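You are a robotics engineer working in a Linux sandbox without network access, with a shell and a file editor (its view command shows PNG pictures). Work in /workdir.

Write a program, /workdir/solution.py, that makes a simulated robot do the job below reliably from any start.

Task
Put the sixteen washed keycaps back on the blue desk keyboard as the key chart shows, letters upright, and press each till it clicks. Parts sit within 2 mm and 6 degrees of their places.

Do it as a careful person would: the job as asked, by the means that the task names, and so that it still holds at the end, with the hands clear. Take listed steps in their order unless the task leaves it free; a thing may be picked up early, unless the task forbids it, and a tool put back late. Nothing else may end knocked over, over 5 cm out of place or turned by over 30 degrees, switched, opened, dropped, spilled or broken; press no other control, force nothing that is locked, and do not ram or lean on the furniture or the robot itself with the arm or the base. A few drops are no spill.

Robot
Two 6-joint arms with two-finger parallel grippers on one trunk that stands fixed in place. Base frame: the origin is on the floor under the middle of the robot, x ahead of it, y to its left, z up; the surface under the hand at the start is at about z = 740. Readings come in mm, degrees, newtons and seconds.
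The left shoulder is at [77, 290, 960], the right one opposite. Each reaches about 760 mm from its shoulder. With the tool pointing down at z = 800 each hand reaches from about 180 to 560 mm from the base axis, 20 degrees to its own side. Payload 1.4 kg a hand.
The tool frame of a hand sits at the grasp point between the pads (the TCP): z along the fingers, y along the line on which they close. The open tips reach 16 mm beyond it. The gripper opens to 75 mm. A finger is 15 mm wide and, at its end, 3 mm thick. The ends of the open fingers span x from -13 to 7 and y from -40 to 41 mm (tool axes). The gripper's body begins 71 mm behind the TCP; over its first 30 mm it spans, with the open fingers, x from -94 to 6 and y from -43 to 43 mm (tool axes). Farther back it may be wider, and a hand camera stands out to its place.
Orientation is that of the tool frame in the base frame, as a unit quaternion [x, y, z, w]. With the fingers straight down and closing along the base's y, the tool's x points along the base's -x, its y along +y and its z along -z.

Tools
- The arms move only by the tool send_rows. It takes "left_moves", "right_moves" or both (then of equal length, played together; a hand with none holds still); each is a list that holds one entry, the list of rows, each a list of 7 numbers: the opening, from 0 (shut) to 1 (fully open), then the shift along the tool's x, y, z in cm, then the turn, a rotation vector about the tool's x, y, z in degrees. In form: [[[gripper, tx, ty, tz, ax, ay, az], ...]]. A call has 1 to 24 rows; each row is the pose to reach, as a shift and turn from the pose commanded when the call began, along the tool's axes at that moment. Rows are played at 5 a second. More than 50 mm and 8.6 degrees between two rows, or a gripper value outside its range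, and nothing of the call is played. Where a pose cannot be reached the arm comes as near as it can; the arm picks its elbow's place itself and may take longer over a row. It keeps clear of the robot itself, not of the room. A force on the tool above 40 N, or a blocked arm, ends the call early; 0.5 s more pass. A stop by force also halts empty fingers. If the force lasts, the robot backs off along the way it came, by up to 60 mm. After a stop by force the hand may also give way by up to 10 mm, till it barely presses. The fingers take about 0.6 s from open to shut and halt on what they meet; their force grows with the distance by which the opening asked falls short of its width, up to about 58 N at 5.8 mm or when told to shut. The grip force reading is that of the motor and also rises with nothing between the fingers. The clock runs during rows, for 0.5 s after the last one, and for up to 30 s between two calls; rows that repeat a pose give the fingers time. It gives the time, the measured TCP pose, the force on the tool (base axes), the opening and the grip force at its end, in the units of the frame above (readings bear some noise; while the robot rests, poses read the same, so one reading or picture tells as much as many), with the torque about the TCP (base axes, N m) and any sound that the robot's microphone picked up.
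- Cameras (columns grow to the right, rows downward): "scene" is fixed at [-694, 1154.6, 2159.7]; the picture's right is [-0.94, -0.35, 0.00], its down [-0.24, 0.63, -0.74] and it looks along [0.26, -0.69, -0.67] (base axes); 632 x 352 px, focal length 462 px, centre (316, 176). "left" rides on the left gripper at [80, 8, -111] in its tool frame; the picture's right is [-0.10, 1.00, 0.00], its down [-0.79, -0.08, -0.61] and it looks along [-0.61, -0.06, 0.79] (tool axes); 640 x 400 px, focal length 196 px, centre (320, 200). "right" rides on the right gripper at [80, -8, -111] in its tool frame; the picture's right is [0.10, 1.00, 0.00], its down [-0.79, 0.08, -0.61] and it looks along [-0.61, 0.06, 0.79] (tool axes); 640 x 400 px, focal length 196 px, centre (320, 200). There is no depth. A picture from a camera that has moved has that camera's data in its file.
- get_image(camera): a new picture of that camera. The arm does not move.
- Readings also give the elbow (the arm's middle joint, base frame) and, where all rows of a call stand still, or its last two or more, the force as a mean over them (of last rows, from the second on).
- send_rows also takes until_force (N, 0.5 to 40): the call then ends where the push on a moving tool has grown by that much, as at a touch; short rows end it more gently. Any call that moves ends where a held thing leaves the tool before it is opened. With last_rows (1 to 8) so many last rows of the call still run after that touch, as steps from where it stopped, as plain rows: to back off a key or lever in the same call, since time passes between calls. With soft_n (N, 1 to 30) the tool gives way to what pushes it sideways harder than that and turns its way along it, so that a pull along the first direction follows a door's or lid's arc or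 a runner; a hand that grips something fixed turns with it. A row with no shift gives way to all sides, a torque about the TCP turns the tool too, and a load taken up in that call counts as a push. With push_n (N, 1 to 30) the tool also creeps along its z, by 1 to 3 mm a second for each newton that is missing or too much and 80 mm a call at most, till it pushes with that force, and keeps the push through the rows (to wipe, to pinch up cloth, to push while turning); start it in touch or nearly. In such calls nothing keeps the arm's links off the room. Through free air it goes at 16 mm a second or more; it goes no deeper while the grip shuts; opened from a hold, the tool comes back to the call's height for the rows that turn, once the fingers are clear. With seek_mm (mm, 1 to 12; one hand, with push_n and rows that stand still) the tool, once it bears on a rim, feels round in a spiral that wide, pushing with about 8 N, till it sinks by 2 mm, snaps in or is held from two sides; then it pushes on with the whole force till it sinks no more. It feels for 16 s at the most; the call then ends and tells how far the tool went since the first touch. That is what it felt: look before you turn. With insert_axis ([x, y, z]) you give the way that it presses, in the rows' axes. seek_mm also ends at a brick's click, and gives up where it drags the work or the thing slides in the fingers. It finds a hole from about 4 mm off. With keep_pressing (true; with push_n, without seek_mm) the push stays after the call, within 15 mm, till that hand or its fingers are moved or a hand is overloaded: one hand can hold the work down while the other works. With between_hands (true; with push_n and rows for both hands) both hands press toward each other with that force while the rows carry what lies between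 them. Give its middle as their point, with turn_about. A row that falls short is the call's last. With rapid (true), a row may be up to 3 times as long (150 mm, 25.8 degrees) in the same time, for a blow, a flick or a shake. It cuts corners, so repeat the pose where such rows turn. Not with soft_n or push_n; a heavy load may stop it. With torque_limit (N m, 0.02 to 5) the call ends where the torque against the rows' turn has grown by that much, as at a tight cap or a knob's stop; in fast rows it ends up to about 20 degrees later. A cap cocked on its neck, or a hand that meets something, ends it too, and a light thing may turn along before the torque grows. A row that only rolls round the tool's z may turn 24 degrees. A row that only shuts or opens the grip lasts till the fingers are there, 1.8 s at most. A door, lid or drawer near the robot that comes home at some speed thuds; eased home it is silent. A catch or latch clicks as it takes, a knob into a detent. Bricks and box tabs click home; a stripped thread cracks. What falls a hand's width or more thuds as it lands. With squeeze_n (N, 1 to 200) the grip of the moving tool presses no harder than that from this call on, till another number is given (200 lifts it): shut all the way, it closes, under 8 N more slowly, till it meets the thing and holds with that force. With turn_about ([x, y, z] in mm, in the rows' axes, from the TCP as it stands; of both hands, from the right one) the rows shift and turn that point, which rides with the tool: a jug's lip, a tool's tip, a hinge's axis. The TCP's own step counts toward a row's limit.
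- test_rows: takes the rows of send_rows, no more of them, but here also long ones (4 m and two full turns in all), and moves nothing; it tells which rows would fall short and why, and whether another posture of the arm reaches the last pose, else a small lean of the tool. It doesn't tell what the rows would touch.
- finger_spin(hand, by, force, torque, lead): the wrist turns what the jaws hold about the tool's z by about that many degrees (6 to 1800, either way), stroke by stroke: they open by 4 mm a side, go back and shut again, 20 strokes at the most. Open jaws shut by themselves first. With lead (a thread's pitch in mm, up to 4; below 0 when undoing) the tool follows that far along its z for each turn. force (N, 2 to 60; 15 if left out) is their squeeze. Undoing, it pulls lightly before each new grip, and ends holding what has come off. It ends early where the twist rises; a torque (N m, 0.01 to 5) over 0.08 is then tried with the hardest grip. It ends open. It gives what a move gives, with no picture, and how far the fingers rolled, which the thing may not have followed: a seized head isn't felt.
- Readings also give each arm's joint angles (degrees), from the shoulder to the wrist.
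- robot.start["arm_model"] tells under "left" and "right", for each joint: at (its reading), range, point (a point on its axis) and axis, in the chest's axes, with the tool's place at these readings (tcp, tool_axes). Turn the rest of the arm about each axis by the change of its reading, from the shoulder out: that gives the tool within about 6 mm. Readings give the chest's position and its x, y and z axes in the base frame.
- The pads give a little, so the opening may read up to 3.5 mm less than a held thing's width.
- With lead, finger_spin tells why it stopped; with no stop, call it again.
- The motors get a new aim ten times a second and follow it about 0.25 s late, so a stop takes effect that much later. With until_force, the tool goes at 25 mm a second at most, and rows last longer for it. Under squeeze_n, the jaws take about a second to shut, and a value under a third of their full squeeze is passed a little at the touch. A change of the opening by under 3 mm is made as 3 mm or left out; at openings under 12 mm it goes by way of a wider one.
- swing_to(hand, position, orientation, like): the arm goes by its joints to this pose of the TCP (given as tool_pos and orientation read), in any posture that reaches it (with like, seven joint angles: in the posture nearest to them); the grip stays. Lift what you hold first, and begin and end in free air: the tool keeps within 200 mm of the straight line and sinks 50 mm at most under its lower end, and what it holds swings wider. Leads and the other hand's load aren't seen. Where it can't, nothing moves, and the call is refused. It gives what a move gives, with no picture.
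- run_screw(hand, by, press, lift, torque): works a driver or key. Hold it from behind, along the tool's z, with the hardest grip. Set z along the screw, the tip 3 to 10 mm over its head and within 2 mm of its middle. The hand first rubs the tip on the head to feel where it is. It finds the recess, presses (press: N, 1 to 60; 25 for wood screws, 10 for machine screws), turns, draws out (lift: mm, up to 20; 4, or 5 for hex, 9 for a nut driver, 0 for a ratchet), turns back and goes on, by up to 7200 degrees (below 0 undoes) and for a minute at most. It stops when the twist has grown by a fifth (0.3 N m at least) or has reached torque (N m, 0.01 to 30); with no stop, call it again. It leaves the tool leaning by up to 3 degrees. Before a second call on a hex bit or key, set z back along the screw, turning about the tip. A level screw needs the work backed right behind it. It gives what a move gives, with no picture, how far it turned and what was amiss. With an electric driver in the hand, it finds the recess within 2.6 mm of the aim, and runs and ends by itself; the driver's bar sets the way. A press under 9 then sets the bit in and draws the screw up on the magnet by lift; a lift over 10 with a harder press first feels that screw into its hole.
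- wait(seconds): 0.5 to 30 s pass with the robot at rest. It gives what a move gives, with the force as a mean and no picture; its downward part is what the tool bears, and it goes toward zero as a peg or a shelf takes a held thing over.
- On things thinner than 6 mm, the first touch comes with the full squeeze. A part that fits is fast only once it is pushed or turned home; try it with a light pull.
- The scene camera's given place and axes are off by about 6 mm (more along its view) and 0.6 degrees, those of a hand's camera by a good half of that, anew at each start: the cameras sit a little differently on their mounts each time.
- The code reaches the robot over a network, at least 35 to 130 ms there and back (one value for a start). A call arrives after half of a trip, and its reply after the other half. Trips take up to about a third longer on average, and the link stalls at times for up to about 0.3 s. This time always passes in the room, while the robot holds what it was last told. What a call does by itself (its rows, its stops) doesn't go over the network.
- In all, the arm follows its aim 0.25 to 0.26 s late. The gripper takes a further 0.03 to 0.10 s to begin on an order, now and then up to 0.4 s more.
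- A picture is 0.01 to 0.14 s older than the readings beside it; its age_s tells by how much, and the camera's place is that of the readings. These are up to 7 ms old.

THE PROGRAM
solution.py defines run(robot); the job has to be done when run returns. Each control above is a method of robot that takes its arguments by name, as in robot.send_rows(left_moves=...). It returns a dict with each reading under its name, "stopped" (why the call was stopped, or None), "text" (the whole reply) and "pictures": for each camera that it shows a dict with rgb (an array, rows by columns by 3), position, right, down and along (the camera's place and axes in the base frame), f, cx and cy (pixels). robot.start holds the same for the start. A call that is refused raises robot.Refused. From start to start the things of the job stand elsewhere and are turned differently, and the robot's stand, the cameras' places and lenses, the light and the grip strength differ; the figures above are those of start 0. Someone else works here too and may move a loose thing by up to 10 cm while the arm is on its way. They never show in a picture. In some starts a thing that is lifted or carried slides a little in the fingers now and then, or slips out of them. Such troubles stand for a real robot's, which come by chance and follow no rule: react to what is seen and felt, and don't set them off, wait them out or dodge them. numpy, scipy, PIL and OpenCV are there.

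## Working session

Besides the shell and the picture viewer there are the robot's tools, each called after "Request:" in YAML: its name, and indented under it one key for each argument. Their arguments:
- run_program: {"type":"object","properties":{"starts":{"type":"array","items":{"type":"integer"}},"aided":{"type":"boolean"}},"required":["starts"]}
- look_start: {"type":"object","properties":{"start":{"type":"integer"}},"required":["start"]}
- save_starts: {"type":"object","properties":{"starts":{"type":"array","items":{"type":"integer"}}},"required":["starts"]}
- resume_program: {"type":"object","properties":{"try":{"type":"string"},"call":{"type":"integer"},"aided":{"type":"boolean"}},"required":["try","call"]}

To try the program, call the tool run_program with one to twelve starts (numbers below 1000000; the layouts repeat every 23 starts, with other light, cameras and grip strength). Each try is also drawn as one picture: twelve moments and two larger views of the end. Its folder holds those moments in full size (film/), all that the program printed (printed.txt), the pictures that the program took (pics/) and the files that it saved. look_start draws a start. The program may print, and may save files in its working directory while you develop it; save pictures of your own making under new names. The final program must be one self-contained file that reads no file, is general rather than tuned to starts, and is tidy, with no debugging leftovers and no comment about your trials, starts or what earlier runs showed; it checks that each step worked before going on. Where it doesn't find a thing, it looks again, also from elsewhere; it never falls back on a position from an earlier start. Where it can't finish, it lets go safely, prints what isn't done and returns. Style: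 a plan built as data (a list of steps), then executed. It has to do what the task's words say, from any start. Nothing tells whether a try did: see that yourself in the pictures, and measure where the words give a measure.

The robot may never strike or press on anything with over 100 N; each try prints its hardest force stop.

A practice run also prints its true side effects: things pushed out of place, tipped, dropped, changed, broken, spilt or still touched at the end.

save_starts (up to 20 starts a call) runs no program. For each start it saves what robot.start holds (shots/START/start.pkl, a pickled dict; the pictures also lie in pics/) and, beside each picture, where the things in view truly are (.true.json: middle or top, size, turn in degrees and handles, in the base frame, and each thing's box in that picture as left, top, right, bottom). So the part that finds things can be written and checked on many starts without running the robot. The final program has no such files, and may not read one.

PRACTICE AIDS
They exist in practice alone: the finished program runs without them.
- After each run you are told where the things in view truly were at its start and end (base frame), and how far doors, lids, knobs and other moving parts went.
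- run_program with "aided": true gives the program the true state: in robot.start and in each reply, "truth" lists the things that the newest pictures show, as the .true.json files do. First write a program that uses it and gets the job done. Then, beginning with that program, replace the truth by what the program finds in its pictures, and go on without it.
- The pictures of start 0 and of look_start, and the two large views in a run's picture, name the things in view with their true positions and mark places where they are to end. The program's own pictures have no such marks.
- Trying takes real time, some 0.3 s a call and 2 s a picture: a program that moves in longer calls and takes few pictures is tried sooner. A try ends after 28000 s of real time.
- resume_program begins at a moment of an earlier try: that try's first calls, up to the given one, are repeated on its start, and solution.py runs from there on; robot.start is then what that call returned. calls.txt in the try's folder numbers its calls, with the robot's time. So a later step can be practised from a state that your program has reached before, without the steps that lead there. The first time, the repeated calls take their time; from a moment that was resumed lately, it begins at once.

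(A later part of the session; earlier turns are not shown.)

```bash
cd /workdir && cat src/p1_base.py
```

```text
"""Put the sixteen washed keycaps back on the keyboard and press each till it clicks.

The hand cameras find the keyboard and read the loose caps. A Kalman filter learns from every
picture how far each arm truly lies from its readings. Each cap is gripped by two side faces,
carried low to its stem and pushed down till it clicks.

Units are mm, degrees and newtons; a pose is a 4 x 4 matrix. A hand's pose is that of its tip, the
middle of the fingers' ends. A cap's frame lies in its open base, x along the legend and z up.
"""
import base64
import contextlib
import itertools
import math
from collections import namedtuple

import cv2
import numpy as np
from scipy.ndimage import map_coordinates
from scipy.spatial.transform import Rotation
from scipy.special import ndtr

# ---------------------------------------------------------------- the keyboard and its caps

TABLE = 740.0
KEY_TOPS = 766.0
KEY_PITCH = 19.05
BOARD_HALF = (149.0, 54.0)
CAP_HEIGHT = 11.0
CAP_TAPER = 2.3

CHART = (
    "Esc 1 2 3 4 5 6 7 8 9 0 - = Back:2",
    "Tab:1.5 Q W E R T Y U I O P [ ] \\:1.5",
    "Caps:1.75 A S D F G H J K L ; ' Enter:2.25",
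    "Shift:2.25 Z X C V B N M , . / RShift:2.75",
    "Ctrl:1.25 Fn:1.25 Alt:1.25 Space:6.25 RAlt:1.25 RFn:1.25 Menu:1.25 RCtrl:1.25",
)
WASHED = "Space Tab Back Enter W R Y P D G K C B M 3 7".split()

# All legends as they lie on the keyboard: a one-bit PNG of SHEET_SCALE pixels a millimetre.
SHEET_SCALE = 3
SHEET_PNG = """
@SHEET@
"""

Key = namedtuple("Key", "name x y half colour legend")


def read_chart():
    """Each key's place on the keyboard, half length, colour and legend."""
    png = np.frombuffer(base64.b64decode(SHEET_PNG), np.uint8)
    sheet = cv2.imdecode(png, cv2.IMREAD_GRAYSCALE).astype(np.float32) / 255
    sheet = cv2.GaussianBlur(sheet, (0, 0), 0.45 * SHEET_SCALE)
    keys = {}
    for row, line in enumerate(CHART):
        left = -7.5
        for word in line.split():
            name, _, units = word.partition(":")
            units = float(units or 1)
            x, y = (left + units / 2) * KEY_PITCH, (2 - row) * KEY_PITCH
            half = (units * KEY_PITCH - 1.05) / 2
            colour = "orange" if name in ("Esc", "Enter") else "cream" if units in (1, 6.25) else "grey"
            size = (2 * round(SHEET_SCALE * min(half - 3.5, 12.5)) + 1, 11 * SHEET_SCALE)
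            centre = ((sheet.shape[1] - 1) / 2 + x * SHEET_SCALE, (sheet.shape[0] - 1) / 2 - y * SHEET_SCALE)
            legend = None if name == "Space" else cv2.getRectSubPix(sheet, size, centre)
            keys[name] = Key(name, x, y, half, colour, legend)
            left += units
    return keys


KEYS = read_chart()


class Trouble(Exception):
    """A step did not work."""


class KeyboardGone(Trouble):
    """The keyboard does not show where it should."""


# ---------------------------------------------------------------- geometry

def nudge(v):
    """The pose of a shift v[:3] and a rotation vector v[3:]."""
    T = np.eye(4)
    T[:3, :3] = cv2.Rodrigues(np.radians(v[3:]))[0]
    T[:3, 3] = v[:3]
    return T


def shift(x=0.0, y=0.0, z=0.0):
    T = np.eye(4)
    T[:3, 3] = x, y, z
    return T


def turn(axis, angle):
    i, j = {"x": (1, 2), "y": (2, 0), "z": (0, 1)}[axis]
    c, s = math.cos(math.radians(angle)), math.sin(math.radians(angle))
    T = np.eye(4)
    T[i, i], T[i, j], T[j, i], T[j, j] = c, -s, s, c
    return T


def level(x, y, z, yaw):
    return shift(x, y, z) @ turn("z", yaw)


def inverse(T):
    U = np.eye(4)
    U[:3, :3] = T[:3, :3].T
    U[:3, 3] = -T[:3, 3] @ T[:3, :3]
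    return U


def apply(T, points):
    return np.asarray(points, float) @ T[:3, :3].T + T[:3, 3]


def between(A, B):
    """The shift and rotation vector that lead from pose A to pose B, in A's axes."""
    T = inverse(A) @ B
    return np.r_[T[:3, 3], np.degrees(cv2.Rodrigues(T[:3, :3])[0].ravel())]


def heading(T):
    return math.degrees(math.atan2(T[1, 0], T[0, 0]))


def length(v):
    return float(np.linalg.norm(v))


def first(option):
    return option[0]


def cheapest(options, count):
    """Of options that begin with their cost, so many of the cheapest that are possible at all."""
    return sorted((option for option in options if option[0] < math.inf), key=first)[:count]


def box(xs, ys, zs):
    return np.array(list(itertools.product(xs, ys, zs)), float)


def cap_corners(key, margin=0.0):
    """The four corners of the cap's base, then those of its top."""
    ring = np.array([(-1, -1), (1, -1), (1, 1), (-1, 1)])
    base = np.array([key.half, 9.0]) + margin
    return np.r_[np.c_[ring * base, np.zeros(4)], np.c_[ring * (base - CAP_TAPER), np.full(4, CAP_HEIGHT)]]


def jacobian(function, x, step):
    value = function(x)
    columns = [(function(x + d) - value) / d.sum() for d in np.eye(len(x)) * step]
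    return value, np.array(columns).T


def robust_fit(residuals, spread, rounds=8):
    """The parameters, expected within `spread` of zero, that make the residuals small.

    The residuals are in units of their noise; large ones count less. Also gives their mean cost.
    """
    spread = np.asarray(spread, float)
    x = np.zeros(len(spread))
    for _ in range(rounds):
        r, J = jacobian(residuals, x, 0.03)
        weighted = J.T / (1 + (r / 2) ** 2)
        step = np.linalg.solve(weighted @ J + np.diag(spread ** -2), weighted @ r + x / spread ** 2)
        x -= step / max(1.0, np.abs(step[:3]).max() / 8)
        if np.abs(step).max() < 0.03:
            break
    return x, float(np.log1p((residuals(x) / 2) ** 2).mean())


# ---------------------------------------------------------------- the arms' kinematics

SIDES = {"left": 1, "right": -1}
DOWN = turn("y", 180)
TCP_TO_TIP = shift(2, 0, 16)
WRIST_TO_TIP = shift(44, 0, 166.3) @ TCP_TO_TIP
SHOULDER = {side: np.array([60.0, 300.0 * sign, 960.0]) for side, sign in SIDES.items()}
SHOULDER_OFFSET, UPPER_ARM, FOREARM, WRIST = 20.0, 264.0, math.hypot(245, 60), 74.0
STRAIGHT_ELBOW = math.degrees(math.atan2(60, 245))
JOINT_LOW = np.array([-148, -88, STRAIGHT_ELBOW, -88, 2, -118])
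JOINT_HIGH = np.array([173, 118, 175, 88, 178, 118])


def link_angles(q):
    """Upper arm and forearm from straight up, the wrist from straight down, in radians."""
    return math.radians(q[1]), math.radians(q[1] + q[2] - STRAIGHT_ELBOW), math.radians(q[1] + q[2] + q[3] - 180)


def forward(side, q):
    """The tip's pose at these six joint angles."""
    sign = SIDES[side]
    upper, fore, wrist = link_angles(q)
    out = SHOULDER_OFFSET + UPPER_ARM * math.sin(upper) + FOREARM * math.sin(fore) - WRIST * math.sin(wrist)
    up = UPPER_ARM * math.cos(upper) + FOREARM * math.cos(fore) - WRIST * math.cos(wrist)
    return (level(*SHOULDER[side], -sign * q[0]) @ shift(out, 0, up) @ turn("y", math.degrees(wrist))
            @ turn("x", sign * (q[4] - 90)) @ turn("z", sign * q[5]) @ DOWN @ WRIST_TO_TIP)


def backward(side, T):
    """The joint angles for this pose of the tip; out of reach, the elbow comes out straight."""
    sign = SIDES[side]
    x, y, z = T[:3, 3] - T[:3, :3] @ WRIST_TO_TIP[:3, 3] - SHOULDER[side]
    swing = math.degrees(math.atan2(y, x))
    M = turn("z", -swing) @ T @ DOWN
    wrist = math.atan2(M[0, 2], M[2, 2])
    out = math.hypot(x, y) - SHOULDER_OFFSET + WRIST * math.sin(wrist)
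    up = z + WRIST * math.cos(wrist)
    cosine = (out ** 2 + up ** 2 - UPPER_ARM ** 2 - FOREARM ** 2) / (2 * UPPER_ARM * FOREARM)
    bend = math.acos(max(-1.0, min(1.0, cosine)))
    upper = math.degrees(math.atan2(out, up) - math.atan2(FOREARM * math.sin(bend), UPPER_ARM + FOREARM * math.cos(bend)))
    elbow = math.degrees(bend) + STRAIGHT_ELBOW
    return np.array([-sign * swing, upper, elbow, math.degrees(wrist) + 180 - upper - elbow,
                     90 - sign * math.degrees(math.asin(max(-1.0, min(1.0, M[1, 2])))),
                     sign * math.degrees(math.atan2(M[1, 0], M[1, 1]))])


def joint_room(q):
    """Degrees to the nearest limit of a joint."""
    return float(min((q - JOINT_LOW).min(), (JOINT_HIGH - q).min()))


# ---------------------------------------------------------------- where arms and things truly are

class Estimate:
    """A Kalman filter over both arms' errors and the places of the keyboard and the caps.

    An arm's errors are its joints' offsets, their sag, a shift of its base, a shift of its hand, and
    a remainder that holds only near the present posture. A thing has x, y and a turn about z.
    """

    ARM_SPREAD = np.array([2, 2, 2, 2, 2, 2] + [1, 1, 1] + [6, 6, 6, 0.2, 0.2, 0.2]
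                          + [1, 1, 1, 0.4, 0.4, 0.4] + [0.8, 0.8, 0.8, 0.15, 0.15, 0.15])
    REMAINDER = slice(21, 27)

    def __init__(self):
        sizes = dict.fromkeys(SIDES, len(self.ARM_SPREAD)) | dict.fromkeys(["keyboard", *WASHED], 3)
        ends = np.cumsum(list(sizes.values()))
        self.index = {name: np.arange(end - size, end) for (name, size), end in zip(sizes.items(), ends)}
        self.x = np.zeros(ends[-1])
        self.P = np.diag(np.r_[self.ARM_SPREAD, self.ARM_SPREAD, np.ones(3 + 3 * len(WASHED))] ** 2)
        self.placed = {}
        self.posture = {}

    @staticmethod
    def joint_errors(q, errors):
        upper, fore, wrist = map(math.sin, link_angles(q))
        return errors[:6] + np.r_[0, errors[6:9] * (upper + fore - 1.2, fore - 0.8, -2 * wrist), 0, 0]

    def tip(self, side, q, errors=None):
        """Where the tip truly is at these joint readings."""
        e = self.x[self.index[side]] if errors is None else errors
        return nudge(e[9:15]) @ forward(side, q + self.joint_errors(q, e)) @ nudge(e[15:21] + e[self.REMAINDER])

    def joints(self, side, T):
        """The joint readings at which the tip truly is at this pose."""
        e = self.x[self.index[side]]
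        q = backward(side, inverse(nudge(e[9:15])) @ T @ inverse(nudge(e[15:21] + e[self.REMAINDER])))
        return q - self.joint_errors(q - e[:6], e)

    def pose(self, name, offset=None):
        x, y, yaw = self.x[self.index[name]] if offset is None else offset
        T = turn("z", yaw) @ self.placed[name]
        T[:3, 3] = self.placed[name][:3, 3] + (x, y, 0)
        return T

    def put(self, name, T, spread=30.0):
        """Forget where the thing was; it is now at about this pose."""
        i = self.index[name]
        self.placed[name] = T
        self.x[i] = self.P[i, :] = self.P[:, i] = 0
        self.loosen(name, spread)

    def lose(self, name, T):
        """The thing has fallen from about this pose."""
        self.put(name, shift(*T[:2, 3], TABLE))

    def loosen(self, name, spread):
        i = self.index[name]
        self.P[i, i] += np.array([1, 1, 0.25]) * spread ** 2

    def moved(self, side, q):
        """The remainder of an arm's error fades as its posture changes."""
        keep = 0.98 * math.exp(-length(q - self.posture.get(side, q)) / 40)
        i = self.index[side][self.REMAINDER]
        self.x[i] *= keep
        self.P[i, :] *= keep
        self.P[:, i] *= keep
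        self.P[i, i] += (1 - keep ** 2) * self.ARM_SPREAD[self.REMAINDER] ** 2
        self.posture[side] = q

    def update(self, index, residuals, gate=math.inf):
        """Take in residuals, in units of their noise, unless they surprise by more than `gate`."""
        before = x = self.x[index]
        for _ in range(4):
            r, J = jacobian(residuals, x, 0.01)
            innovation = J @ (x - before) - r
            cross = self.P[:, index] @ J.T
            S = J @ cross[index] + np.eye(len(r))
            weights = np.linalg.solve(S, innovation)
            x = before + cross[index] @ weights
        if (x - before) @ J.T @ weights > gate:
            return False
        self.x += cross @ weights
        self.P -= cross @ np.linalg.solve(S, cross.T)
        self.P = (self.P + self.P.T) / 2
        return True

    def feel(self, side, q, point, height):
        """Take in that this point of the hand is at this height."""
        self.update(self.index[side], lambda e: (apply(self.tip(side, q, e), [point])[:, 2] - height) / 0.6, gate=30)

    def see(self, picture, name, rough, points, pixels, noise):
        """Take in that these points of a thing show at these pixels.

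        If that cannot be where the thing was, it has been moved to about the pose `rough`.
        """
        def residuals(x):
            camera = self.tip(picture.side, picture.q, x[:-3]) @ picture.mount
            return (picture.project(inverse(camera) @ self.pose(name, x[-3:]), points) - pixels).ravel() / noise

        index = np.r_[self.index[picture.side], self.index[name]]
        if name in self.placed:
            change = between(self.pose(name), rough)
            if length(change[:3]) < 70 and length(change[3:]) < 20 and self.update(index, residuals, gate=30):
                return True
        kept = self.x.copy(), self.P.copy(), dict(self.placed)
        self.put(name, rough)
        if self.update(index, residuals, gate=60):
            return True
        self.x, self.P, self.placed = kept
        return False
```

```bash
cd /workdir && cat src/p3_scene.py src/p4_arm.py
```

```text
# ---------------------------------------------------------------- what the pictures have shown

WORK_AREA = ((140, 740), (-500, 500))
MAP_FRAME, MAP_HALF, MAP_SCALE = shift(440, 0, TABLE), (400, 600), 0.2
BOARD_BOX = box((-BOARD_HALF[0], BOARD_HALF[0]), (-BOARD_HALF[1], BOARD_HALF[1]), (TABLE - KEY_TOPS, -8))
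KEYS_BOX = box((-141, 141), (-46, 46), (0,))
SIDE_TILT = 90 + math.degrees(math.atan2(CAP_TAPER, CAP_HEIGHT))
RESTS = (np.eye(4), turn("x", 180), turn("x", SIDE_TILT), turn("y", SIDE_TILT))  # on its base, top, side or end

Blob = namedtuple("Blob", "place size mask")


def on_table(key, T):
    """The same pose, raised or lowered till the cap touches the table."""
    return shift(z=TABLE - apply(T, cap_corners(key))[:, 2].min()) @ T


def middle(T):
    """The middle of a cap with this pose."""
    return apply(T, (0, 0, CAP_HEIGHT / 2))


def tilt(T):
    return math.degrees(math.acos(max(-1.0, min(1.0, T[2, 2]))))


def upright(T):
    return tilt(T) < 30


class Scene:
    """The keyboard, the caps that lie on the table, bare table, and spots where something unread lies."""

    def __init__(self):
        self.estimate = Estimate()
        self.has_keyboard = False
        self.seated = set()
        self.on_stem = set()  # caps that were last seen on their stems, clicked or not
        self.lying = set()
        self.unread = []
        self.bare = np.zeros([2 * round(half * MAP_SCALE) + 1 for half in MAP_HALF[::-1]], bool)

    def pose(self, name):
        return self.estimate.pose(name)

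    def place(self, name):
        """Where the cap is, or was last."""
        return middle(self.pose(name))[:2]

    def astray(self):
        """The caps that were seen once, but are neither on their stems nor known to stand upright."""
        standing = {name for name in self.lying if upright(self.pose(name))}
        return [name for name in WASHED if name in self.estimate.placed and name not in self.seated | self.on_stem | standing]

    def slot(self, key):
        """The cap's pose when it is home."""
        return self.pose("keyboard") @ shift(key.x, key.y, -CAP_HEIGHT)

    def camera(self, picture):
        return self.estimate.tip(picture.side, picture.q) @ picture.mount

    def in_camera(self, picture, T):
        return inverse(self.camera(picture)) @ T

    def is_bare(self, points):
        """Whether the table under each point has been seen bare."""
        x, y = (np.asarray(points)[..., :2] - MAP_FRAME[:2, 3]).T * MAP_SCALE
        rows, columns = self.bare.shape
        return self.bare[np.clip(np.rint(rows // 2 - y), 0, rows - 1).astype(int),
                         np.clip(np.rint(columns // 2 + x), 0, columns - 1).astype(int)]

    def see_keyboard(self, picture, search=True):
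        """Fix the keyboard from its legends; with `search`, wherever in the picture it may be."""
        missing = set(WASHED) - self.seated

        def guesses():
            if self.has_keyboard:
                yield self.pose("keyboard"), False
            if search:
                yield from ((T, True) for T in keyboard_guesses(picture, self.camera(picture), missing))

        for T, anew in guesses():
            match = locate_keyboard(picture, self.in_camera(picture, T), missing, 12 if anew else 8)
            if match and (not anew or len(match[0]) >= 10) and self.estimate.see(picture, "keyboard", T, *match, 0.3):
                self.has_keyboard = True
                return True
        return False

    def see_stems(self, picture):
        """Note which caps show on their stems, in a picture in which the keyboard has been fixed."""
        visible = picture.open_view(10)
        for key in (KEYS[name] for name in WASHED if name not in self.lying):
            top = self.in_camera(picture, self.slot(key) @ shift(z=CAP_HEIGHT))
            if not picture.shows(top, visible, 0.8):
                continue
            if key.legend is None:
                bar, row = (picture.rectify(picture.grey, top @ shift(y=y), (30, 4), 1) for y in (0, KEY_PITCH))
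                score = np.percentile(bar, 25) / max(np.percentile(row, 85), 1.0)
            else:
                score = find_legend(picture, top, key, 3)[0]
            if score > 0.72:
                self.on_stem.add(key.name)
            elif score < 0.5:
                self.on_stem.discard(key.name)

    def table_view(self, picture):
        """A mask of the pixels that neither the hand nor the keyboard hides."""
        board = picture.outline(self.in_camera(picture, self.pose("keyboard")), np.r_[BOARD_BOX, KEYS_BOX])
        return picture.open_view() & 1 - grow(board, 2)

    def map_table(self, picture):
        """Note where the picture shows the table bare, and where it shows something on it."""
        frame = self.in_camera(picture, MAP_FRAME)
        view, warm = self.table_view(picture), grow(picture.warm(), 1)
        y, x = np.indices(self.bare.shape) / MAP_SCALE
        near = np.hypot(x - MAP_HALF[0] - inverse(frame)[0, 3], MAP_HALF[1] - y - inverse(frame)[1, 3])
        seen = (picture.rectify(view, frame, MAP_HALF, MAP_SCALE) > 0) & (near < 1.3 * inverse(frame)[2, 3])
        self.bare[seen] = picture.rectify(warm, frame, MAP_HALF, MAP_SCALE)[seen] == 0

    def blobs(self, picture):
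        """Patches of a cap's size that are not of the table's colour."""
        view = self.table_view(picture)
        warm = picture.warm() & view
        count, labels, stats, _ = cv2.connectedComponentsWithStats(warm)
        plane = self.in_camera(picture, shift(z=TABLE + CAP_HEIGHT / 2))
        for i in range(1, count):
            if not 15 < stats[i, cv2.CC_STAT_AREA] < 9000:
                continue
            mask = (labels == i).astype(np.uint8)
            place, sides, _ = cv2.minAreaRect(picture.on_plane(plane, pixels_of(mask)).astype(np.float32))
            if 9 < min(sides) < 55 and max(sides) < 150 and all(a < p < b for p, (a, b) in zip(place, WORK_AREA)):
                yield Blob(np.array(place), max(sides), grow(mask, 4) & view & (1 - grow(warm - mask, 1)))

    def fit_resting(self, picture, key, T, mask, legend=True, rounds=8):
        """Fit a cap that keeps the same face on the table: cost and pose, both poses in the camera."""
        up = self.camera(picture)[2, :3] @ T[:3, :3]
        freedom = [(3, 0, 0, 0, 0, 0), (0, 3, 0, 0, 0, 0), (0, 0, 3, 0, 0, 0), (0, 0, 0, *(20 * up))]
        return fit_cap(picture, key, T, mask, freedom, legend and up[2] > 0.9, rounds)

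    def fit_blob(self, picture, blob, key, rest, turns):
        """Fit the cap, tilted as `rest` and turned by about one of `turns`, to the blob."""
        def start(yaw):
            T = on_table(key, turn("z", yaw) @ rest)
            return self.in_camera(picture, shift(*(blob.place - middle(T)[:2])) @ T)

        starts = [self.fit_resting(picture, key, start(yaw), blob.mask, False, 0) for yaw in turns]
        return self.fit_resting(picture, key, min(starts, key=lambda fit: fit[0])[1], blob.mask, False)

    def read_blob(self, picture, blob):
        """The upright cap that this blob is and its pose in the camera, or None."""
        fits = []
        for half in {KEYS[name].half for name in WASHED}:
            keys = [KEYS[name] for name in WASHED if KEYS[name].half == half]
            if -4 < blob.size - 2 * half < 16:
                turns = range(0, 90, 15) if half < 10 else range(0, 180, 10 if half < 30 else 4)
                fits.append((*self.fit_blob(picture, blob, keys[0], np.eye(4), turns), keys))
        for cost, T, keys in sorted(fits, key=lambda f: f[0]):
            if cost > 0.5:
                break
            if keys[0].legend is None:
                return keys[0], T
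            (best, key, T), (second, _, _) = read_cap(picture, T, keys)[:2]
            if best > 0.75 and 1 - second > 1.5 * (1 - best):
                return key, T
        return None

    def read_fallen(self, picture, blob):
        """The stray cap that this blob is if it lies on its top or a side, and its pose in the camera, or None."""
        def distance(name):
            return length(self.place(name) - blob.place)

        if picture.load or any(distance(name) < 15 and upright(self.pose(name)) for name in self.lying):
            return None
        strays = sorted((name for name in self.astray() if distance(name) < 220), key=distance, reverse=True)
        for key in {KEYS[name].half: KEYS[name] for name in strays}.values():
            if -6 < blob.size - 2 * key.half < 16:
                turns = range(0, 360, 15 if key.half < 30 else 5)
                standing, on_top, *on_side = (self.fit_blob(picture, blob, key, rest, turns) for rest in RESTS)
                if on_top[0] < 0.55 and hollowness(picture, key, on_top[1]) > 0.08:
                    return key, on_top[1]
                cost, T = min(on_side, key=first)
                if cost < min(0.5, 0.85 * standing[0], 0.85 * on_top[0]):
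                    return key, T
        return None

    def see_cap(self, picture, key, T, mask):
        """Fix a cap on the table, given its rough pose in the camera."""
        cost, T = self.fit_resting(picture, key, T, mask)
        if cost > 0.6:
            return False
        seen = self.camera(picture) @ T
        if key.name in self.lying and (key.legend is None or not upright(seen)):
            alike = [turn("z", yaw) for yaw in range(0, 360, 90 if key.half < 10 else 180)]
            same = min(alike, key=lambda U: length(between(self.pose(key.name), seen @ U)[3:]))
            T, seen = T @ same, seen @ same
        points = cap_corners(key)[:4] * 0.4 + (0, 0, CAP_HEIGHT / 2)
        if not self.estimate.see(picture, key.name, on_table(key, seen), points, picture.project(T, points), 0.5):
            return False
        self.lying = {name for name in self.lying if length(self.place(name) - self.place(key.name)) > 9} | {key.name}
        return True

    def legible(self, picture, place):
        return picture.sharpness(self.in_camera(picture, shift(*place, TABLE + CAP_HEIGHT))) > 0.72

    def see_table(self, picture):
        """Read the caps that show well enough, and note the other blobs; give the names that were read."""
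        self.map_table(picture)
        read = set()
        for blob in self.blobs(picture):
            reading = None
            if self.legible(picture, blob.place):
                reading = self.read_blob(picture, blob)
                if reading is None or reading[0].legend is None:
                    reading = self.read_fallen(picture, blob) or reading
            if reading and reading[0].name not in self.seated and self.see_cap(picture, *reading, blob.mask):
                read.add(reading[0].name)
            elif all(length(blob.place - spot) > 20 for spot in self.unread):
                self.unread.append(blob.place)
        around = box((-5, 0, 5), (-5, 0, 5), (0,))[:, :2]
        self.lying = {name for name in self.lying if not self.is_bare(self.place(name) + around).all()}
        self.unread = [spot for spot in self.unread if not self.is_bare(spot + around).all()
                       and all(length(spot - self.place(name)) > 20 for name in self.lying)]
        self.on_stem -= read
        return read

    def track_cap(self, picture, key):
        """Fix a cap that should still be within a few millimetres of its known place."""
        T = self.in_camera(picture, self.pose(key.name))
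        view, warm = self.table_view(picture), picture.warm()
        near = picture.outline(T, cap_corners(key, 4))
        _, labels = cv2.connectedComponents(warm & view)
        counts = np.bincount(labels[(near & warm & view) > 0], minlength=1)
        mask = (labels == counts.argmax()).astype(np.uint8) & warm
        mask = grow(mask, 4) & grow(near, 6) & view & (1 - grow(warm - mask, 1))
        return counts.max() > 40 and self.see_cap(picture, key, T, mask)


# ---------------------------------------------------------------- moving an arm

FULL_OPENING = 75.0
STIFFNESS = np.array([80, 80, 80, 15, 10, 10])  # N m a radian
DITHER = np.array([0.45, 1.0, -0.75, 0.65, 0.7, 0.65])  # about each joint's play under friction
USUAL_DROOP = np.array([0.0, 0.0, -1.5])

Load = namedtuple("Load", "key grasp pose opening")  # pose: the cap's, in the tip's frame


def pose_from(rotation, position):
    T = np.eye(4)
    T[:3, :3], T[:3, 3] = rotation.as_matrix(), position
    return T


class Arm:
    """One arm with its gripper and camera."""

    def __init__(self, robot, side, estimate):
        self.robot, self.side, self.estimate = robot, side, estimate
        self.command = self.read(robot.start)
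        self.asked_opening = self.opening
        self.command_known = True
        self.droop = USUAL_DROOP
        self.load = None
        self.clicked = False
        self.parked = False
        data = robot.start["pictures"][side]
        axes = Rotation.from_matrix(np.array([data["right"], data["down"], data["along"]]).T)
        self.mount = inverse(self.command) @ pose_from(axes, data["position"])

    def read(self, reply):
        tcp = pose_from(Rotation.from_quat(reply[f"{self.side}_orientation"]), reply[f"{self.side}_tool_pos"])
        self.q = backward(self.side, tcp @ TCP_TO_TIP)
        self.opening, self.joint_readings = reply[f"{self.side}_opening"], reply[f"{self.side}_joint angles"]
        self.estimate.moved(self.side, self.q)
        return tcp @ TCP_TO_TIP

    def tip(self):
        return self.estimate.tip(self.side, self.q)

    def look(self):
        data = self.robot.get_image(camera=self.side)["pictures"][self.side]
        return Picture(data, self.side, self.q, self.opening, self.mount, self.load)

    def rows(self, postures):
        """The rows that lead from the commanded pose through these joint angles."""
        start = self.command @ inverse(TCP_TO_TIP)
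        steps = (between(start, forward(self.side, q) @ inverse(TCP_TO_TIP)) for q in postures)
        grip = min(self.asked_opening / FULL_OPENING, 1.0)
        return {f"{self.side}_moves": [[[grip, *map(float, v[:3] / 10), *map(float, v[3:])] for v in steps]]}

    def play(self, postures, **options):
        """Pass through these joint angles, with rows between those that lie far apart."""
        path, last = [], backward(self.side, self.command)
        for q in postures:
            step = between(forward(self.side, last), forward(self.side, q))
            count = math.ceil(max(length(step[:3]) / 42, length(step[3:]) / 7.5, np.abs(q - last).max() / 12, 1))
            path += [last + (q - last) * (i + 1) / count for i in range(count)]
            last = q
        self.parked = False
        try:
            reply = self.robot.send_rows(**self.rows(path[:24]), **options)
        except self.robot.Refused as refusal:
            raise Trouble(f"a move was refused: {refusal}") from refusal
        measured, text, end = self.read(reply), reply["text"], forward(self.side, path[:24][-1])
        self.clicked |= "snap" in text or "click" in text
        stopped = reply["stopped"] or "is now the measured one" in text
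        self.command = measured if stopped else end
        self.command_known &= not (stopped or "out of reach" in text)
        if self.load and ("left the tool" in text or self.opening < 8):
            self.estimate.lose(self.load.key.name, self.tip() @ self.load.pose)
            self.load = None
            raise Trouble("it slipped from the fingers")
        if stopped or ("out of reach" in text and length(between(measured, end)[:3]) > 50):
            raise Trouble(reply["stopped"] or "the arm could not go there")
        if path[24:]:
            self.play(path[24:], **options)

    def anchor(self):
        """In free air, command the present pose anew: after a stop, the pose commanded is not known well."""
        tcp = forward(self.side, self.q) @ inverse(TCP_TO_TIP)
        with contextlib.suppress(self.robot.Refused):
            self.read(self.robot.swing_to(hand=self.side, position=tcp[:3, 3].tolist(), like=list(self.joint_readings),
                                          orientation=Rotation.from_matrix(tcp[:3, :3]).as_quat().tolist()))
            self.command, self.command_known, self.droop = tcp @ TCP_TO_TIP, True, USUAL_DROOP

    def set_opening(self, opening, **options):
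        self.asked_opening = opening
        self.play([backward(self.side, self.command)] * 3, **options)

    def aim(self, T):
        """The joint angles to command for the tip to come to this pose."""
        return np.clip(self.estimate.joints(self.side, shift(*-self.droop) @ T), JOINT_LOW + 2, JOINT_HIGH - 1)

    def aimed(self, q):
        """The pose to which the tip comes when these joint angles are commanded."""
        return shift(*self.droop) @ self.estimate.tip(self.side, q)

    def route(self, T, height, step=40.0):
        """Joint angles that lead up to `height`, over, and down to the pose T."""
        def raised(pose):
            return shift(z=max(0.0, height - pose[2, 3])) @ pose

        def straight(A, B):
            count = math.ceil(length(B[:3, 3] - A[:3, 3]) / step)
            return [self.aim(shift(*(A[:3, 3] - B[:3, 3]) * (1 - (i + 1) / count)) @ B) for i in range(count)]

        start = self.aimed(backward(self.side, self.command))
        begin, end = self.aim(raised(start)), self.aim(raised(T))
        span = between(raised(start), raised(T))
        count = math.ceil(max(length(span[:3]) / step, np.abs(end - begin).max() / 7, 1))
        over = []
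        for i in range(1, count + 1):
            q = begin + (end - begin) * i / count
            pose = self.aimed(q)
            wanted = raised(start)[2, 3] + (raised(T)[2, 3] - raised(start)[2, 3]) * i / count
            levelled = self.aim(shift(z=wanted - pose[2, 3]) @ pose)
            over.append(levelled if joint_room(levelled) > 3 else q)
        return straight(start, raised(start)) + over + straight(raised(T), T)

    def travel(self, T, height=0.0, step=40.0):
        if not self.command_known and self.tip()[2, 3] > KEY_TOPS + 12:
            self.anchor()
        self.play(self.route(T, height, step))

    def rise(self, height, step=10.0):
        """Straight up to this height, if the tip is below it."""
        if self.tip()[2, 3] < height - 3:
            self.travel(shift(z=height - self.tip()[2, 3]) @ self.tip(), step=step)

    def shake(self, q, amplitude=1.9, **options):
        """Command these joint angles with a fading dither, so that friction does not hold the joints back."""
        swings = [q + DITHER * (-1) ** i * a for i, a in enumerate(np.linspace(amplitude, 0.4, 12))]
        self.play([q, *swings, q], **options)

    def settle(self, T, tolerance, tries, point=(0, 0, 0)):
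        """Bring a point of the hand to where it is at pose T, within this tolerance (level, vertical)."""
        for _ in range(tries):
            self.shake(self.aim(T))
            miss = apply(self.tip(), point) - apply(T, point)
            gain = np.interp(self.q[2], (50, 70), (0.25, 0.7 if length(miss) > 3 else 0.35))  # a straight arm scatters
            self.droop = np.clip(self.droop + gain * miss, -10, 10)
            if length(miss[:2]) < tolerance[0] and abs(miss[2]) < tolerance[1]:
                return True
        return False

    def push(self, T, force, **options):
        """Push straight down on what holds the tip at pose T."""
        q = self.aim(T)
        _, J = jacobian(lambda angles: forward(self.side, angles)[2:3, 3], q, 0.01)
        give = -force * J[0] * math.degrees(1) ** 2 / 1000 / STIFFNESS
        self.shake(q + give, 1.3, **options)
```

```bash
cd /workdir && cat src/p5_plan.py; cat dev/debug.py dev/sum.py dev/build.py
```

```text
# ---------------------------------------------------------------- choosing grasps and viewpoints

GRIP_HEIGHT = 7.3  # of the fingers' lowest edge over the cap's base; lower, they jam between the keys
FINGER_ROOM = 4.5  # beside a cap, for each open finger
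HOVER = 45.0
CARRY_HEIGHT = KEY_TOPS + 18
TRAVEL_HEIGHT = 805.0
PITCHES = (12, -12, 20, -20, 27, -27, 33, -33, 38, -37, 43, 47)
GRIPPER_BODY = np.r_[box((4, -46, -96), (-48, 0, 48), (-87, -120)), box((-5, -87), (-40, 40), (-190, -260))]
CAMERA_BODY = apply(shift(78, 0, -127) @ turn("y", -37.5), box((-13, 13), (-21, 21), (0, -26)))
HAND_BODY = np.r_[GRIPPER_BODY, CAMERA_BODY]
TRUNK = (shift(0, 0, 890), (140, 450, 30))

Grasp = namedtuple("Grasp", "side hold width pitch skew")  # hold: the tip's pose in the cap's frame
Move = namedtuple("Move", "cost action grasp goal")  # goal: the cap's pose on the table afterwards
NO_MOVE = Move(math.inf, None, None, None)


def lowest_edge(pitch):
    """The point of the fingers' ends that meets a cap's sloping sides."""
    return np.array([5 if pitch > 0 else -8, 0, 0])


def hand_points(opening):
    """Points on the outside of the hand, in the tip's frame."""
    fingers = [(x, sign * (opening / 2 + thickness), -up)
               for up, thickness in ((0, 2.6), (8, 3.8), (16, 5), (24, 6.3), (40, 11), (60, 19))
               for x in (5, -1.5 - up / 2, -8 - 0.9 * up) for sign in (1, -1)]
    return np.r_[fingers, HAND_BODY]


def box_distance(points, T, half):
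    """The distance from the nearest of the points to a box with its middle at T."""
    outside = np.abs(apply(inverse(T), points)) - half
    return float((np.linalg.norm(np.maximum(outside, 0), axis=1) + np.minimum(outside.max(1), 0)).min())


def shortfall(value, least, ample):
    """A cost that rises from 0 at `ample` to 1 at `least`, and is infinite below."""
    return math.inf if value < least else max(0.0, (ample - value) / (ample - least)) ** 2


def pick_pose(T, grasp):
    """The tip's pose for gripping a cap that lies at T; the closing fingers undo a skew."""
    return T @ turn("z", grasp.skew) @ grasp.hold


def pick_opening(grasp):
    skew = math.radians(abs(grasp.skew))
    return grasp.width and grasp.width * (math.cos(skew) + math.sin(skew)) + 2 * FINGER_ROOM


def doubt(grasp, failed):
    """A cost for each grasp like this one that has failed."""
    return 2 * sum(grasp.side == other.side and length(between(grasp.hold, other.hold)[3:]) < 45 for other in failed)


def grasps(key, T):
    """Ways to hold a cap that lies at T by two opposite sides."""
    for side, yaw, pitch in itertools.product(SIDES, (0, 90, 180, 270), PITCHES):
        width = 2 * key.half if yaw % 180 else 18.0
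        across = (T @ turn("z", yaw))[:3, 1]
        if width > 45 or abs(across[2]) > 0.3:
            continue
        if upright(T):
            hold = level(0, 0, GRIP_HEIGHT, yaw) @ turn("y", 180 - pitch) @ shift(*-lowest_edge(pitch))
        else:
            frame = level(*apply(T, (0, 0, 1)), math.degrees(math.atan2(-across[0], across[1])))
            hold = inverse(T) @ frame @ turn("y", 180 - pitch) @ shift(z=3.5)
        yield Grasp(side, hold, width, pitch, 0)


def rough_grasps(key, T):
    """Grasps that only serve to carry a cap: askew on a small one, off the middle of a long one."""
    for grasp in grasps(key, T) if abs(T[2, 2]) > 0.9 else ():
        if key.half < 10:
            yield from (grasp._replace(skew=skew) for skew in (-14, 14, -28, 28))
        elif grasp.width < 19:
            yield from (grasp._replace(hold=shift(share * key.half) @ grasp.hold) for share in (-0.35, 0.35, -0.7, 0.7))


def hooks(key, T, way):
    """Ways to set shut fingers behind a cap that lies at T, so as to draw it along this direction."""
    fingers = hand_points(0)[:-len(HAND_BODY)]
    for side, lean, roll in itertools.product(SIDES, (0, 20, 30, 38, 45), (0, -90, 90)):
        x, y, _ = middle(T) - SHOULDER[side]
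        hand = turn("z", math.degrees(math.atan2(y, x))) @ turn("y", -lean) @ turn("z", roll) @ DOWN
        hand[2, 3] = TABLE + 3 - apply(hand, fingers)[:, 2].min()
        for gap in range(12, 100, 3):
            pose = shift(*(middle(T)[:2] - gap * way)) @ hand
            if box_distance(apply(pose, fingers), T @ shift(z=CAP_HEIGHT / 2), (key.half, 9, 5.5)) > 5:
                yield Grasp(side, inverse(T) @ pose, 0, lean, 0)
                break


def grasp_cost(grasp):
    off_middle = max(abs(grasp.hold[0, 3]) - 10, 0) if grasp.width else 0
    return (grasp.pitch / 25) ** 2 + 0.4 * (grasp.width > 19) + abs(grasp.skew) / 10 + off_middle / 10


def resting(key, T):
    """A cap with the orientation of T on the table, over the origin."""
    return on_table(key, shift(*-middle(T)) @ T)


def tumbles(key, T, grasp):
    """Tilts in which to let go of an overturned cap so that it falls on a face nearer its base."""
    goal, slack = (SIDE_TILT, 22) if tilt(T) > 150 else (0, 42)
    for pitch in PITCHES:
        rest = resting(key, pick_pose(T, grasp) @ turn("y", grasp.pitch - pitch) @ inverse(grasp.hold))
        if abs(tilt(rest) - goal) < slack:
            lowest = apply(rest @ grasp.hold, hand_points(grasp.width)[:6])[:, 2].min()
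            cost = 4 * ((tilt(rest) - goal) / slack) ** 2 + (pitch / 30) ** 2
            yield cost, shift(z=max(1.0, TABLE + 3 - lowest)) @ rest


class Planner:
    """Rates poses of the hands for reach and clearance, and picks the next move of a cap."""

    def __init__(self, scene):
        self.scene = scene

    def reach_cost(self, side, T):
        q = self.scene.estimate.joints(side, T)
        across = -SIDES[side] * T[1, 3]
        return (shortfall(joint_room(q), 5, 15) + 4 * shortfall(q[2] - STRAIGHT_ELBOW, 20, 58)
                + shortfall(260 - across, 0, 160))

    def pose_cost(self, side, T, opening, name=None, on_keyboard=False):
        """How awkward it is to come down to this pose; the cap `name` is no obstacle."""
        cost = self.reach_cost(side, T)
        if cost == math.inf:
            return cost
        cost = max(cost, self.reach_cost(side, shift(z=HOVER) @ T))
        points = apply(T, hand_points(opening))
        body = points[-len(HAND_BODY):]
        cost += shortfall(body[:, 2].min() - TABLE, 8, 30) + shortfall(points[:, 2].min() - TABLE, 1, 2)
        for part, least in ((GRIPPER_BODY, 14), (CAMERA_BODY, 3)):
            cost += 2 * shortfall(min(box_distance(apply(T, part) + (0, 0, up), *TRUNK) for up in (0, HOVER)), least, least + 20)
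        if not self.scene.has_keyboard or cost == math.inf:
            return cost
        board = self.scene.pose("keyboard") @ shift(z=-13)
        cost += shortfall(box_distance(body, board, (*BOARD_HALF, 13)), 3, 20)
        if on_keyboard:
            return cost
        cost += 2 * shortfall(box_distance(points, board, (*BOARD_HALF, 13)), -2, 8)
        for other in self.scene.lying - {name}:
            place = self.scene.pose(other) @ shift(z=CAP_HEIGHT / 2)
            if length(place[:2, 3] - T[:2, 3]) < 220:
                cost += 2 * shortfall(box_distance(points, place, (KEYS[other].half, 9, 5.5)), -4, 6)
        low = points[(points[:, 2] < TABLE + 45) & (np.linalg.norm(points[:, :2] - T[:2, 3], axis=1) > 25)]
        return cost + 0.1 * np.count_nonzero(~self.scene.is_bare(low))

    def pick_cost(self, key, T, grasp):
        return self.pose_cost(grasp.side, pick_pose(T, grasp), pick_opening(grasp), key.name)

    def is_free(self, key, spot, margin=22):
        """Whether there is bare table all round the spot, away from the keyboard and the other caps."""
        room = key.half + margin
        ring = box(np.linspace(-room, room, 7), np.linspace(-room, room, 7), (0,))[:, :2]
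        ring = ring[np.linalg.norm(ring, axis=1) <= room + 1]
        return (box_distance([(*spot, KEY_TOPS)], self.scene.pose("keyboard"), (*BOARD_HALF, 1)) > room + 10
                and self.scene.is_bare(spot + ring).all()
                and all(length(spot - self.scene.place(other)) > room + KEYS[other].half
                        for other in self.scene.lying - {key.name}))

    def is_way_free(self, key, T, goal):
        """Whether a cap can slide from pose T to the goal without meeting anything."""
        ring = box(np.linspace(-key.half, key.half, 7), (-9, 0, 9), (CAP_HEIGHT / 2,))
        swept = np.concatenate([apply(T + (goal - T) * share, ring) for share in np.linspace(0.25, 1, 6)])
        ahead = swept[np.abs(apply(inverse(T), swept)[:, :2] / (key.half + 16, 25)).max(1) > 1]
        return (box_distance(swept, self.scene.pose("keyboard") @ shift(z=-13), (*BOARD_HALF, 13)) > 0
                and self.scene.is_bare(ahead).sum() >= 0.8 * len(ahead)
                and all(box_distance(swept, self.scene.pose(other), (KEYS[other].half, 9, 11)) > 8
                        for other in self.scene.lying - {key.name}))

    def free_spots(self, key, *places):
        """Free spots with what it costs to go by them between these places, cheapest first."""
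        spots = [spot for spot in box(range(240, 580, 30), range(-360, 361, 30), (0,))[:, :2] if self.is_free(key, spot)]
        return sorted(((sum(length(spot - place) for place in places) / 400, spot) for spot in spots), key=first)

    def best_spot(self, key, spots, rest, needs, limit=math.inf):
        """The cheapest way to stand the cap as `rest` on a spot, so that it suits the grasps `needs`."""
        best = math.inf, None
        for way, spot in spots:
            for yaw in range(0, 360, 30) if way < limit else ():
                cost, goal = way, level(*spot, 0, yaw) @ rest
                for grasp in needs:
                    cost += self.pick_cost(key, goal, grasp) if cost < limit else 0
                if cost < limit:
                    best, limit = (cost, goal), cost
        return best

    def stem_cost(self, key, side, held):
        """The cost of bringing a cap so held to its stem, and the pose held: a blank cap fits both ways round."""
        pitch = -math.degrees(math.asin(held[0, 2]))
        if abs(held[1, 0]) > 0.7 and not (-30 < pitch < -16 or pitch > 16):  # the fingers would rest on the next row
            return math.inf, held
        options = [(0.0, held), (0.3 if key.legend is None else math.inf, held @ turn("z", 180))]
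        return min(((cost + self.pose_cost(side, self.scene.slot(key) @ inverse(pose), 18, on_keyboard=True), pose)
                    for cost, pose in cheapest(options, 2)), key=first)

    def endings(self, key, T, grasp):
        """What a grasp can achieve, and at what cost: the stem for an upright cap, else a tumble."""
        if upright(T):
            return [(2 * grasp_cost(grasp) + self.stem_cost(key, grasp.side, inverse(grasp.hold))[0], None)]
        return list(tumbles(key, T, grasp))

    def direct(self, key, T, failed, spots):
        """The cheapest move that takes the cap straight to an ending."""
        moves = [(self.pick_cost(key, T, grasp) + doubt(grasp, failed) + cost, grasp, goal)
                 for grasp in grasps(key, T) for cost, goal in self.endings(key, T, grasp)]
        best = NO_MOVE
        for cost, grasp, goal in cheapest(moves, 6):
            if goal is not None:
                more, goal = self.best_spot(key, spots, goal, [grasp], best.cost - cost)
                cost += more
            if cost < best.cost:
                best = Move(cost, "insert" if goal is None else "carry", grasp, goal)
        return best

    def relay(self, key, T, failed, spots, best):
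        """A move to a free spot from which an ending can be reached, if that is cheaper than `best`."""
        picks = [(self.pick_cost(key, T, grasp) + doubt(grasp, failed) + grasp_cost(grasp) / 2, grasp)
                 for grasp in itertools.chain(grasps(key, T), rough_grasps(key, T) if best.cost > 5 else ())]
        ends = [(cost + doubt(grasp, failed), grasp) for grasp in grasps(key, T) for cost, _ in self.endings(key, T, grasp)]
        for (pick, now), (end, later) in itertools.product(cheapest(picks, 4), cheapest(ends, 4)):
            cost = pick + end + 2
            more, goal = self.best_spot(key, spots, resting(key, T), [later, now._replace(skew=0)], best.cost - cost)
            if cost + more < best.cost:
                best = Move(cost + more, "carry", now, goal)
        return best

    def drag(self, key, T, failed):
        """The cheapest move that draws the cap over the table to where it can be gripped."""
        options = []
        for angle, distance in itertools.product(np.radians(range(0, 360, 20)), (30, 50, 70)):
            way = np.array([math.cos(angle), math.sin(angle)])
            goal = shift(*distance * way) @ T
            if self.is_way_free(key, T, goal):
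                grip = min(self.pick_cost(key, goal, grasp) + grasp_cost(grasp) for grasp in grasps(key, goal))
                options.append((min(grip, 8 + min(length(goal[:2, 3] - p[:2]) for p in SHOULDER.values()) / 50), way, goal))
        moves = [(4 + grip + self.pick_cost(key, T, hook) + self.pick_cost(key, goal, hook) + grasp_cost(hook) / 2
                  + doubt(hook, failed), "drag", hook, goal)
                 for grip, way, goal in cheapest(options, 20) for hook in hooks(key, T, way)]
        return Move(*min(moves + [NO_MOVE], key=first))

    def next_move(self, key, failed):
        """The best next move of a cap that is not yet home, given the grasps that have failed."""
        if key.name in self.scene.on_stem:
            T = self.scene.slot(key)
            best = Move(*min(((self.endings(key, T, grasp)[0][0] + doubt(grasp, failed), "press", grasp, None)
                              for grasp in grasps(key, T)), key=first))
        else:
            T = self.scene.pose(key.name)
            spots = self.free_spots(key, T[:2, 3], self.scene.slot(key)[:2, 3])
            best = self.relay(key, T, failed, spots, self.direct(key, T, failed, spots))
            if best.cost > 12 and any(cheapest(self.endings(key, T, grasp), 1) for grasp in grasps(key, T)):
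                best = min(best, self.drag(key, T, failed), key=first)
        if best.cost == math.inf:
            raise Trouble("no hand can bring it to its stem")
        return best

    def viewpoints(self, spot, height):
        """Sides and poses from which a hand's camera looks down on the spot, best first."""
        views = []
        for side, swing, back in itertools.product(SIDES, (0, -45, 45, -90, 90), range(0, 200, 30)):
            out = np.asarray(spot, float) - SHOULDER[side][:2]
            yaw = math.degrees(math.atan2(out[1], out[0])) + swing
            T = level(*(spot - back * out / length(out)), height, yaw) @ shift(28) @ DOWN
            cost = self.pose_cost(side, T, FULL_OPENING, on_keyboard=True) + back / 40 + abs(swing) / 90
            views.append((cost, side, swing, T))
        best = {}
        for cost, side, swing, T in cheapest(views, len(views)):
            best.setdefault((side, swing), (cost, side, T))
        return list(best.values())


# ======== development instrumentation ========
import pickle as _pk, time as _time, traceback as _tb, functools as _ft
np.set_printoptions(precision=2, suppress=True, linewidth=220)
_OUT = open('out.txt', 'w'); _LOG = []; _S = dict(n=0, t=0, truth={}, pic=0)
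def P(*a): print('[%d %.0fs]' % (_S['n'], _S['t']), *a, file=_OUT, flush=True)
_NM = {'three': '3', 'seven': '7', 'back': 'Back', 'tab': 'Tab', 'enter': 'Enter', 'space': 'Space', 'blue': 'keyboard'}
def _short(n):
    w = n.split(); return w[1].upper() if w[0] == 'letter' else _NM.get(w[0], n)
class _Robot:
    def __init__(s, r): s._r = r; s.start = r.start; s.Refused = r.Refused
    def __getattr__(s, k):
        f = getattr(s._r, k)
        def g(**kw):
            if _S['n'] > MAXCALLS: raise RuntimeError('too many calls')
            r = f(**kw); _S['n'] += 1
            if 'time' in r: _S['t'] = r['time']
            if r.get('truth'): _S['truth'] = {_short(t['name']): t for t in r['truth']}
            ex = [l for l in r['text'].split('\n') if l and not l.startswith(('left joints', 'right joints', 'left_', 'right_', 'chest', 'head', 'time', 'stops so'))] if k == 'send_rows' else []
            if ex: P('   !', ex)
            _S['reply'] = r if k == 'send_rows' else _S.get('reply')
            return r
        return g
def _wrap(cls, name, before=None, after=None):
    f = getattr(cls, name, None)
    if f is None: return
    @_ft.wraps(f)
    def g(s, *a, **k):
        if before: before(s, *a, **k)
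        try: r = f(s, *a, **k)
        except Trouble as e:
            if cls is not Arm and not getattr(e, 'told', 0): P('  X', name, type(e).__name__, e); e.told = 1
            raise
        if after: after(s, r, *a, **k)
        return r
    setattr(cls, name, g)
def _tr(n):
    t = _S['truth'].get(n); return t and (t['centre'], t['yaw'], t['tilt'], t['foot_top_z'])
def _g(g): return '%s p%d s%d w%d' % (g.side, g.pitch, g.skew, g.width)
def _look(s, r):
    r.n = _S['n']; _LOG.append(dict(k='look', n=_S['n'], side=s.side, q=s.q, opening=s.opening, mount=s.mount, tip=s.tip(), truth=_S['truth'], step=_S.get('step'), load=s.load and (s.load.key.name, s.load.pose),
        board=s.estimate.pose('keyboard') if 'keyboard' in s.estimate.placed else None, seated=set(_S['job'].scene.seated)))
_wrap(Arm, 'look', after=_look)
def _settled(s, r, T, tolerance=0, tries=0, point=(0, 0, 0)): P('    settle', r, apply(s.tip(), point) - apply(T, point), 'droop', s.droop)
_wrap(Arm, 'settle', after=_settled)
_wrap(Arm, 'push', after=lambda s, r, T, force, **k: P('    push', force, 'off', s.tip()[:3, 3] - T[:3, 3], 'F', _S['reply'][s.side + '_contact_force'], 'open', s.opening, s.clicked))
_wrap(Estimate, 'feel', before=lambda s, side, q, point, height: P('    feel h %.2f est %.2f' % (height - TABLE, apply(s.tip(side, q), point)[2] - TABLE)))
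_see = Estimate.see
def _see2(s, picture, name, rough, points, pixels, noise):
    rel = lambda: inverse(s.pose(name)) @ s.tip(picture.side, picture.q)
    a = rel() if name in s.placed else None
    r = _see(s, picture, name, rough, points, pixels, noise)
    _LOG.append(dict(k='see', n=picture.n, name=name, points=points, pixels=pixels, ok=r, pose=s.pose(name) if name in s.placed else None, tip=s.tip(picture.side, picture.q)))
    if a is not None and (name == 'keyboard' or _S.get('step') == name or not r): P('    see', name, len(points), r, 'tip change', rel()[:3, 3] - a[:3, 3], '%.2f deg' % length(between(a, rel())[3:]))
    return r
Estimate.see = _see2
_wrap(Job, '__init__', before=lambda s, robot: _S.update(job=s))
_wrap(Job, 'view', after=lambda s, r, side, T: P(' view', side, T[:3, 3].round(), round(heading(T @ DOWN)), r[1], 'lying', len(s.scene.lying), 'unread', len(s.scene.unread), _tr(_S.get('step')) or ''))
_wrap(Job, 'measure_fingers', after=lambda s, r, side: P('mount', side, s.arms[side].mount[:3, 3] + (2, 0, 16)))
def _dump(s, r, names):
    if len(names) > 1: _pk.dump({k: (v.__dict__ if k == 'estimate' else v) for k, v in s.scene.__dict__.items()}, open('scene.pkl', 'wb'))
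_wrap(Job, 'find_caps', after=_dump)
def _seat(s, name, limit):
    _S['step'] = name
    if name not in s.scene.seated: P('== seat', name, limit)
_wrap(Job, 'seat', before=_seat)
_wrap(Planner, 'next_move', after=lambda s, r, key, *a: P('  move %.1f' % r.cost, r.action, _g(r.grasp), 'stem' if r.goal is None else (r.goal[:3, 3].round().tolist(), round(tilt(r.goal)))))
_wrap(Job, 'pick', before=lambda s, arm, key, g: P('  pick', key.name, _g(g), s.scene.pose(key.name)[:3, 3].round(), round(heading(s.scene.pose(key.name))), 'tilt', round(tilt(s.scene.pose(key.name)))))
_wrap(Job, 'grip', after=lambda s, r, arm, key, g: P('    grip', arm.opening, None if r is None else between(inverse(g.hold), r)))
def _chk(s, arm, picture): _S['before'] = arm.load.pose
_wrap(Job, 'check_load', before=_chk, after=lambda s, r, arm, picture: P('    load', between(_S['before'], arm.load.pose)[:2], arm.opening))
_wrap(Job, 'set_down', before=lambda s, arm, goal, *a: P('  set down', goal[:3, 3].round(), round(heading(goal))))
_wrap(Job, 'push_home', before=lambda s, arm, key, held: (P('  insert' if arm.load else '  press'), _S.update(ins=arm.load)), after=lambda s, r, arm, key, held: P('  OK', key.name))
_wrap(Job, 'drag', before=lambda s, arm, key, m: P('  drag', _g(m.grasp), s.scene.pose(key.name)[:2, 3].round(), m.goal[:2, 3].round()))
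_wrap(Job, 'sight_keyboard', before=lambda s, arm: P('  sight'))
_wrap(Job, 'inspect', before=lambda s: P('== seat inspect'), after=lambda s, r: P('inspected', sorted(set(WASHED) - s.scene.seated)))
_wrap(Arm, 'anchor', after=lambda s, r: P('    anchor', s.command_known))
for _n in 'line_up hover_over find_keyboard let_go press insert carry'.split(): _wrap(Job, _n)
def _rel(s, arm):
    if CHECK and arm.load:
        key, g, held, _ = arm.load; p = arm.look()
        ok = s.scene.see_keyboard(p, search=False)
        P('    seated vs held', ok, between(s.scene.slot(key), arm.tip() @ held), 'prior', between(s.scene.slot(key), arm.tip() @ _S['ins'].pose)[:3], _tr(key.name))
        _LOG.append(dict(k='seated', n=p.n, name=key.name, grasp=tuple(g), held=held, prior=_S['ins'].pose, true=inverse(arm.tip()) @ s.scene.slot(key)))
_wrap(Job, 'withdraw', before=_rel)
_wrap(Job, 'release', before=lambda s, arm, o, **k: _S.update(o=arm.opening))
_wrap(Arm, 'set_opening', after=lambda s, r, o, **k: k.get('squeeze_n') == 1 and P('    release %.1f -> %.1f' % (_S['o'], s.opening), 'STUCK' * (o == 0)))
CHECK = False; MAXCALLS = 1500
_run = run
def run(robot):
    t = _time.time()
    try: _run(_Robot(robot))
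    except Exception: P(_tb.format_exc()); print('CRASH')
    P('done', 'real %.0f' % (_time.time() - t), 'missing', [n for n in WASHED if n not in _S['job'].scene.seated]); _pk.dump(_LOG, open('log.pkl', 'wb'))
import sys,re,collections
for d in sys.argv[1:]:
    L=open(f'/workdir/runs/{d}/out.txt').read().split('\n'); print('=====',d, L[-2][-80:])
    line=''; views=0; easy=0
    for l in L:
        m=re.match(r'\[(\d+) (\d+)s\] *(.*)',l)
        if not m:
            if l: print(l[:200])
            continue
        n,t=m[1],m[3]
        if t.startswith('view'): views+=1; continue
        if t.startswith(('== seat','pick','X','OK')) and views: line+=' v%d'%views; views=0
        if t.startswith('== seat'):
            if re.fullmatch(r'\w+@\d+: [lr]-?\d+(>put [lr]-?\d+)?>ins OK',line): easy+=1
            elif ' ' in line.strip(): print(line)
            line='%s@%s:'%(t.split()[2],n)
        elif t.startswith('pick'): w=t.split(); line+=' '+w[2][0]+w[3][1:]+(w[4] if w[4]!='s0' else '')+('' if w[-1]=='0' else 't'+w[-1])
        elif t.startswith('set down'): line+='>put'
        elif t.startswith('insert'): line+='>ins'
        elif t.startswith(('press','drag','sight')): line+='>'+t.split()[0]
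        elif t.startswith('OK'): line+=' OK'
        elif t.startswith('X'):
            w=t.split(); s=' '.join(w[3:])
            for a,b in (('slipped','SLIP'),('has been moved','mv'),('it is not where','gone'),('does not click','NOCLICK'),('come to rest','NOREST'),('legend','LEGEND'),('slid in','SLID'),('keyboard is not','KBD'),('no good grip','GRIP'),('got away','AWAY'),('not to be seen','UNSEEN'),('no longer free','TAKEN'),('no longer room','ROOM'),('no longer reach','REACH'),('would not go','GIVEUP'),('force','FORCE')):
                if a in s: s=b
            line+='(%s@%s)'%(s[:40],n) if s not in('mv','gone') else '(%s)'%s
    print(line,'| plain',easy)
exec(open('/workdir/dev/load.py').read())
s=source(PARTS)
if 'final' not in sys.argv:
    s+=open('/workdir/dev/debug.py').read()
    for f in sys.argv[1:]: s+='\n'+open(f).read()
open('/workdir/solution.py','w').write(s); compile(s,'s','exec'); print(len(s.split('\n')),'lines')
```

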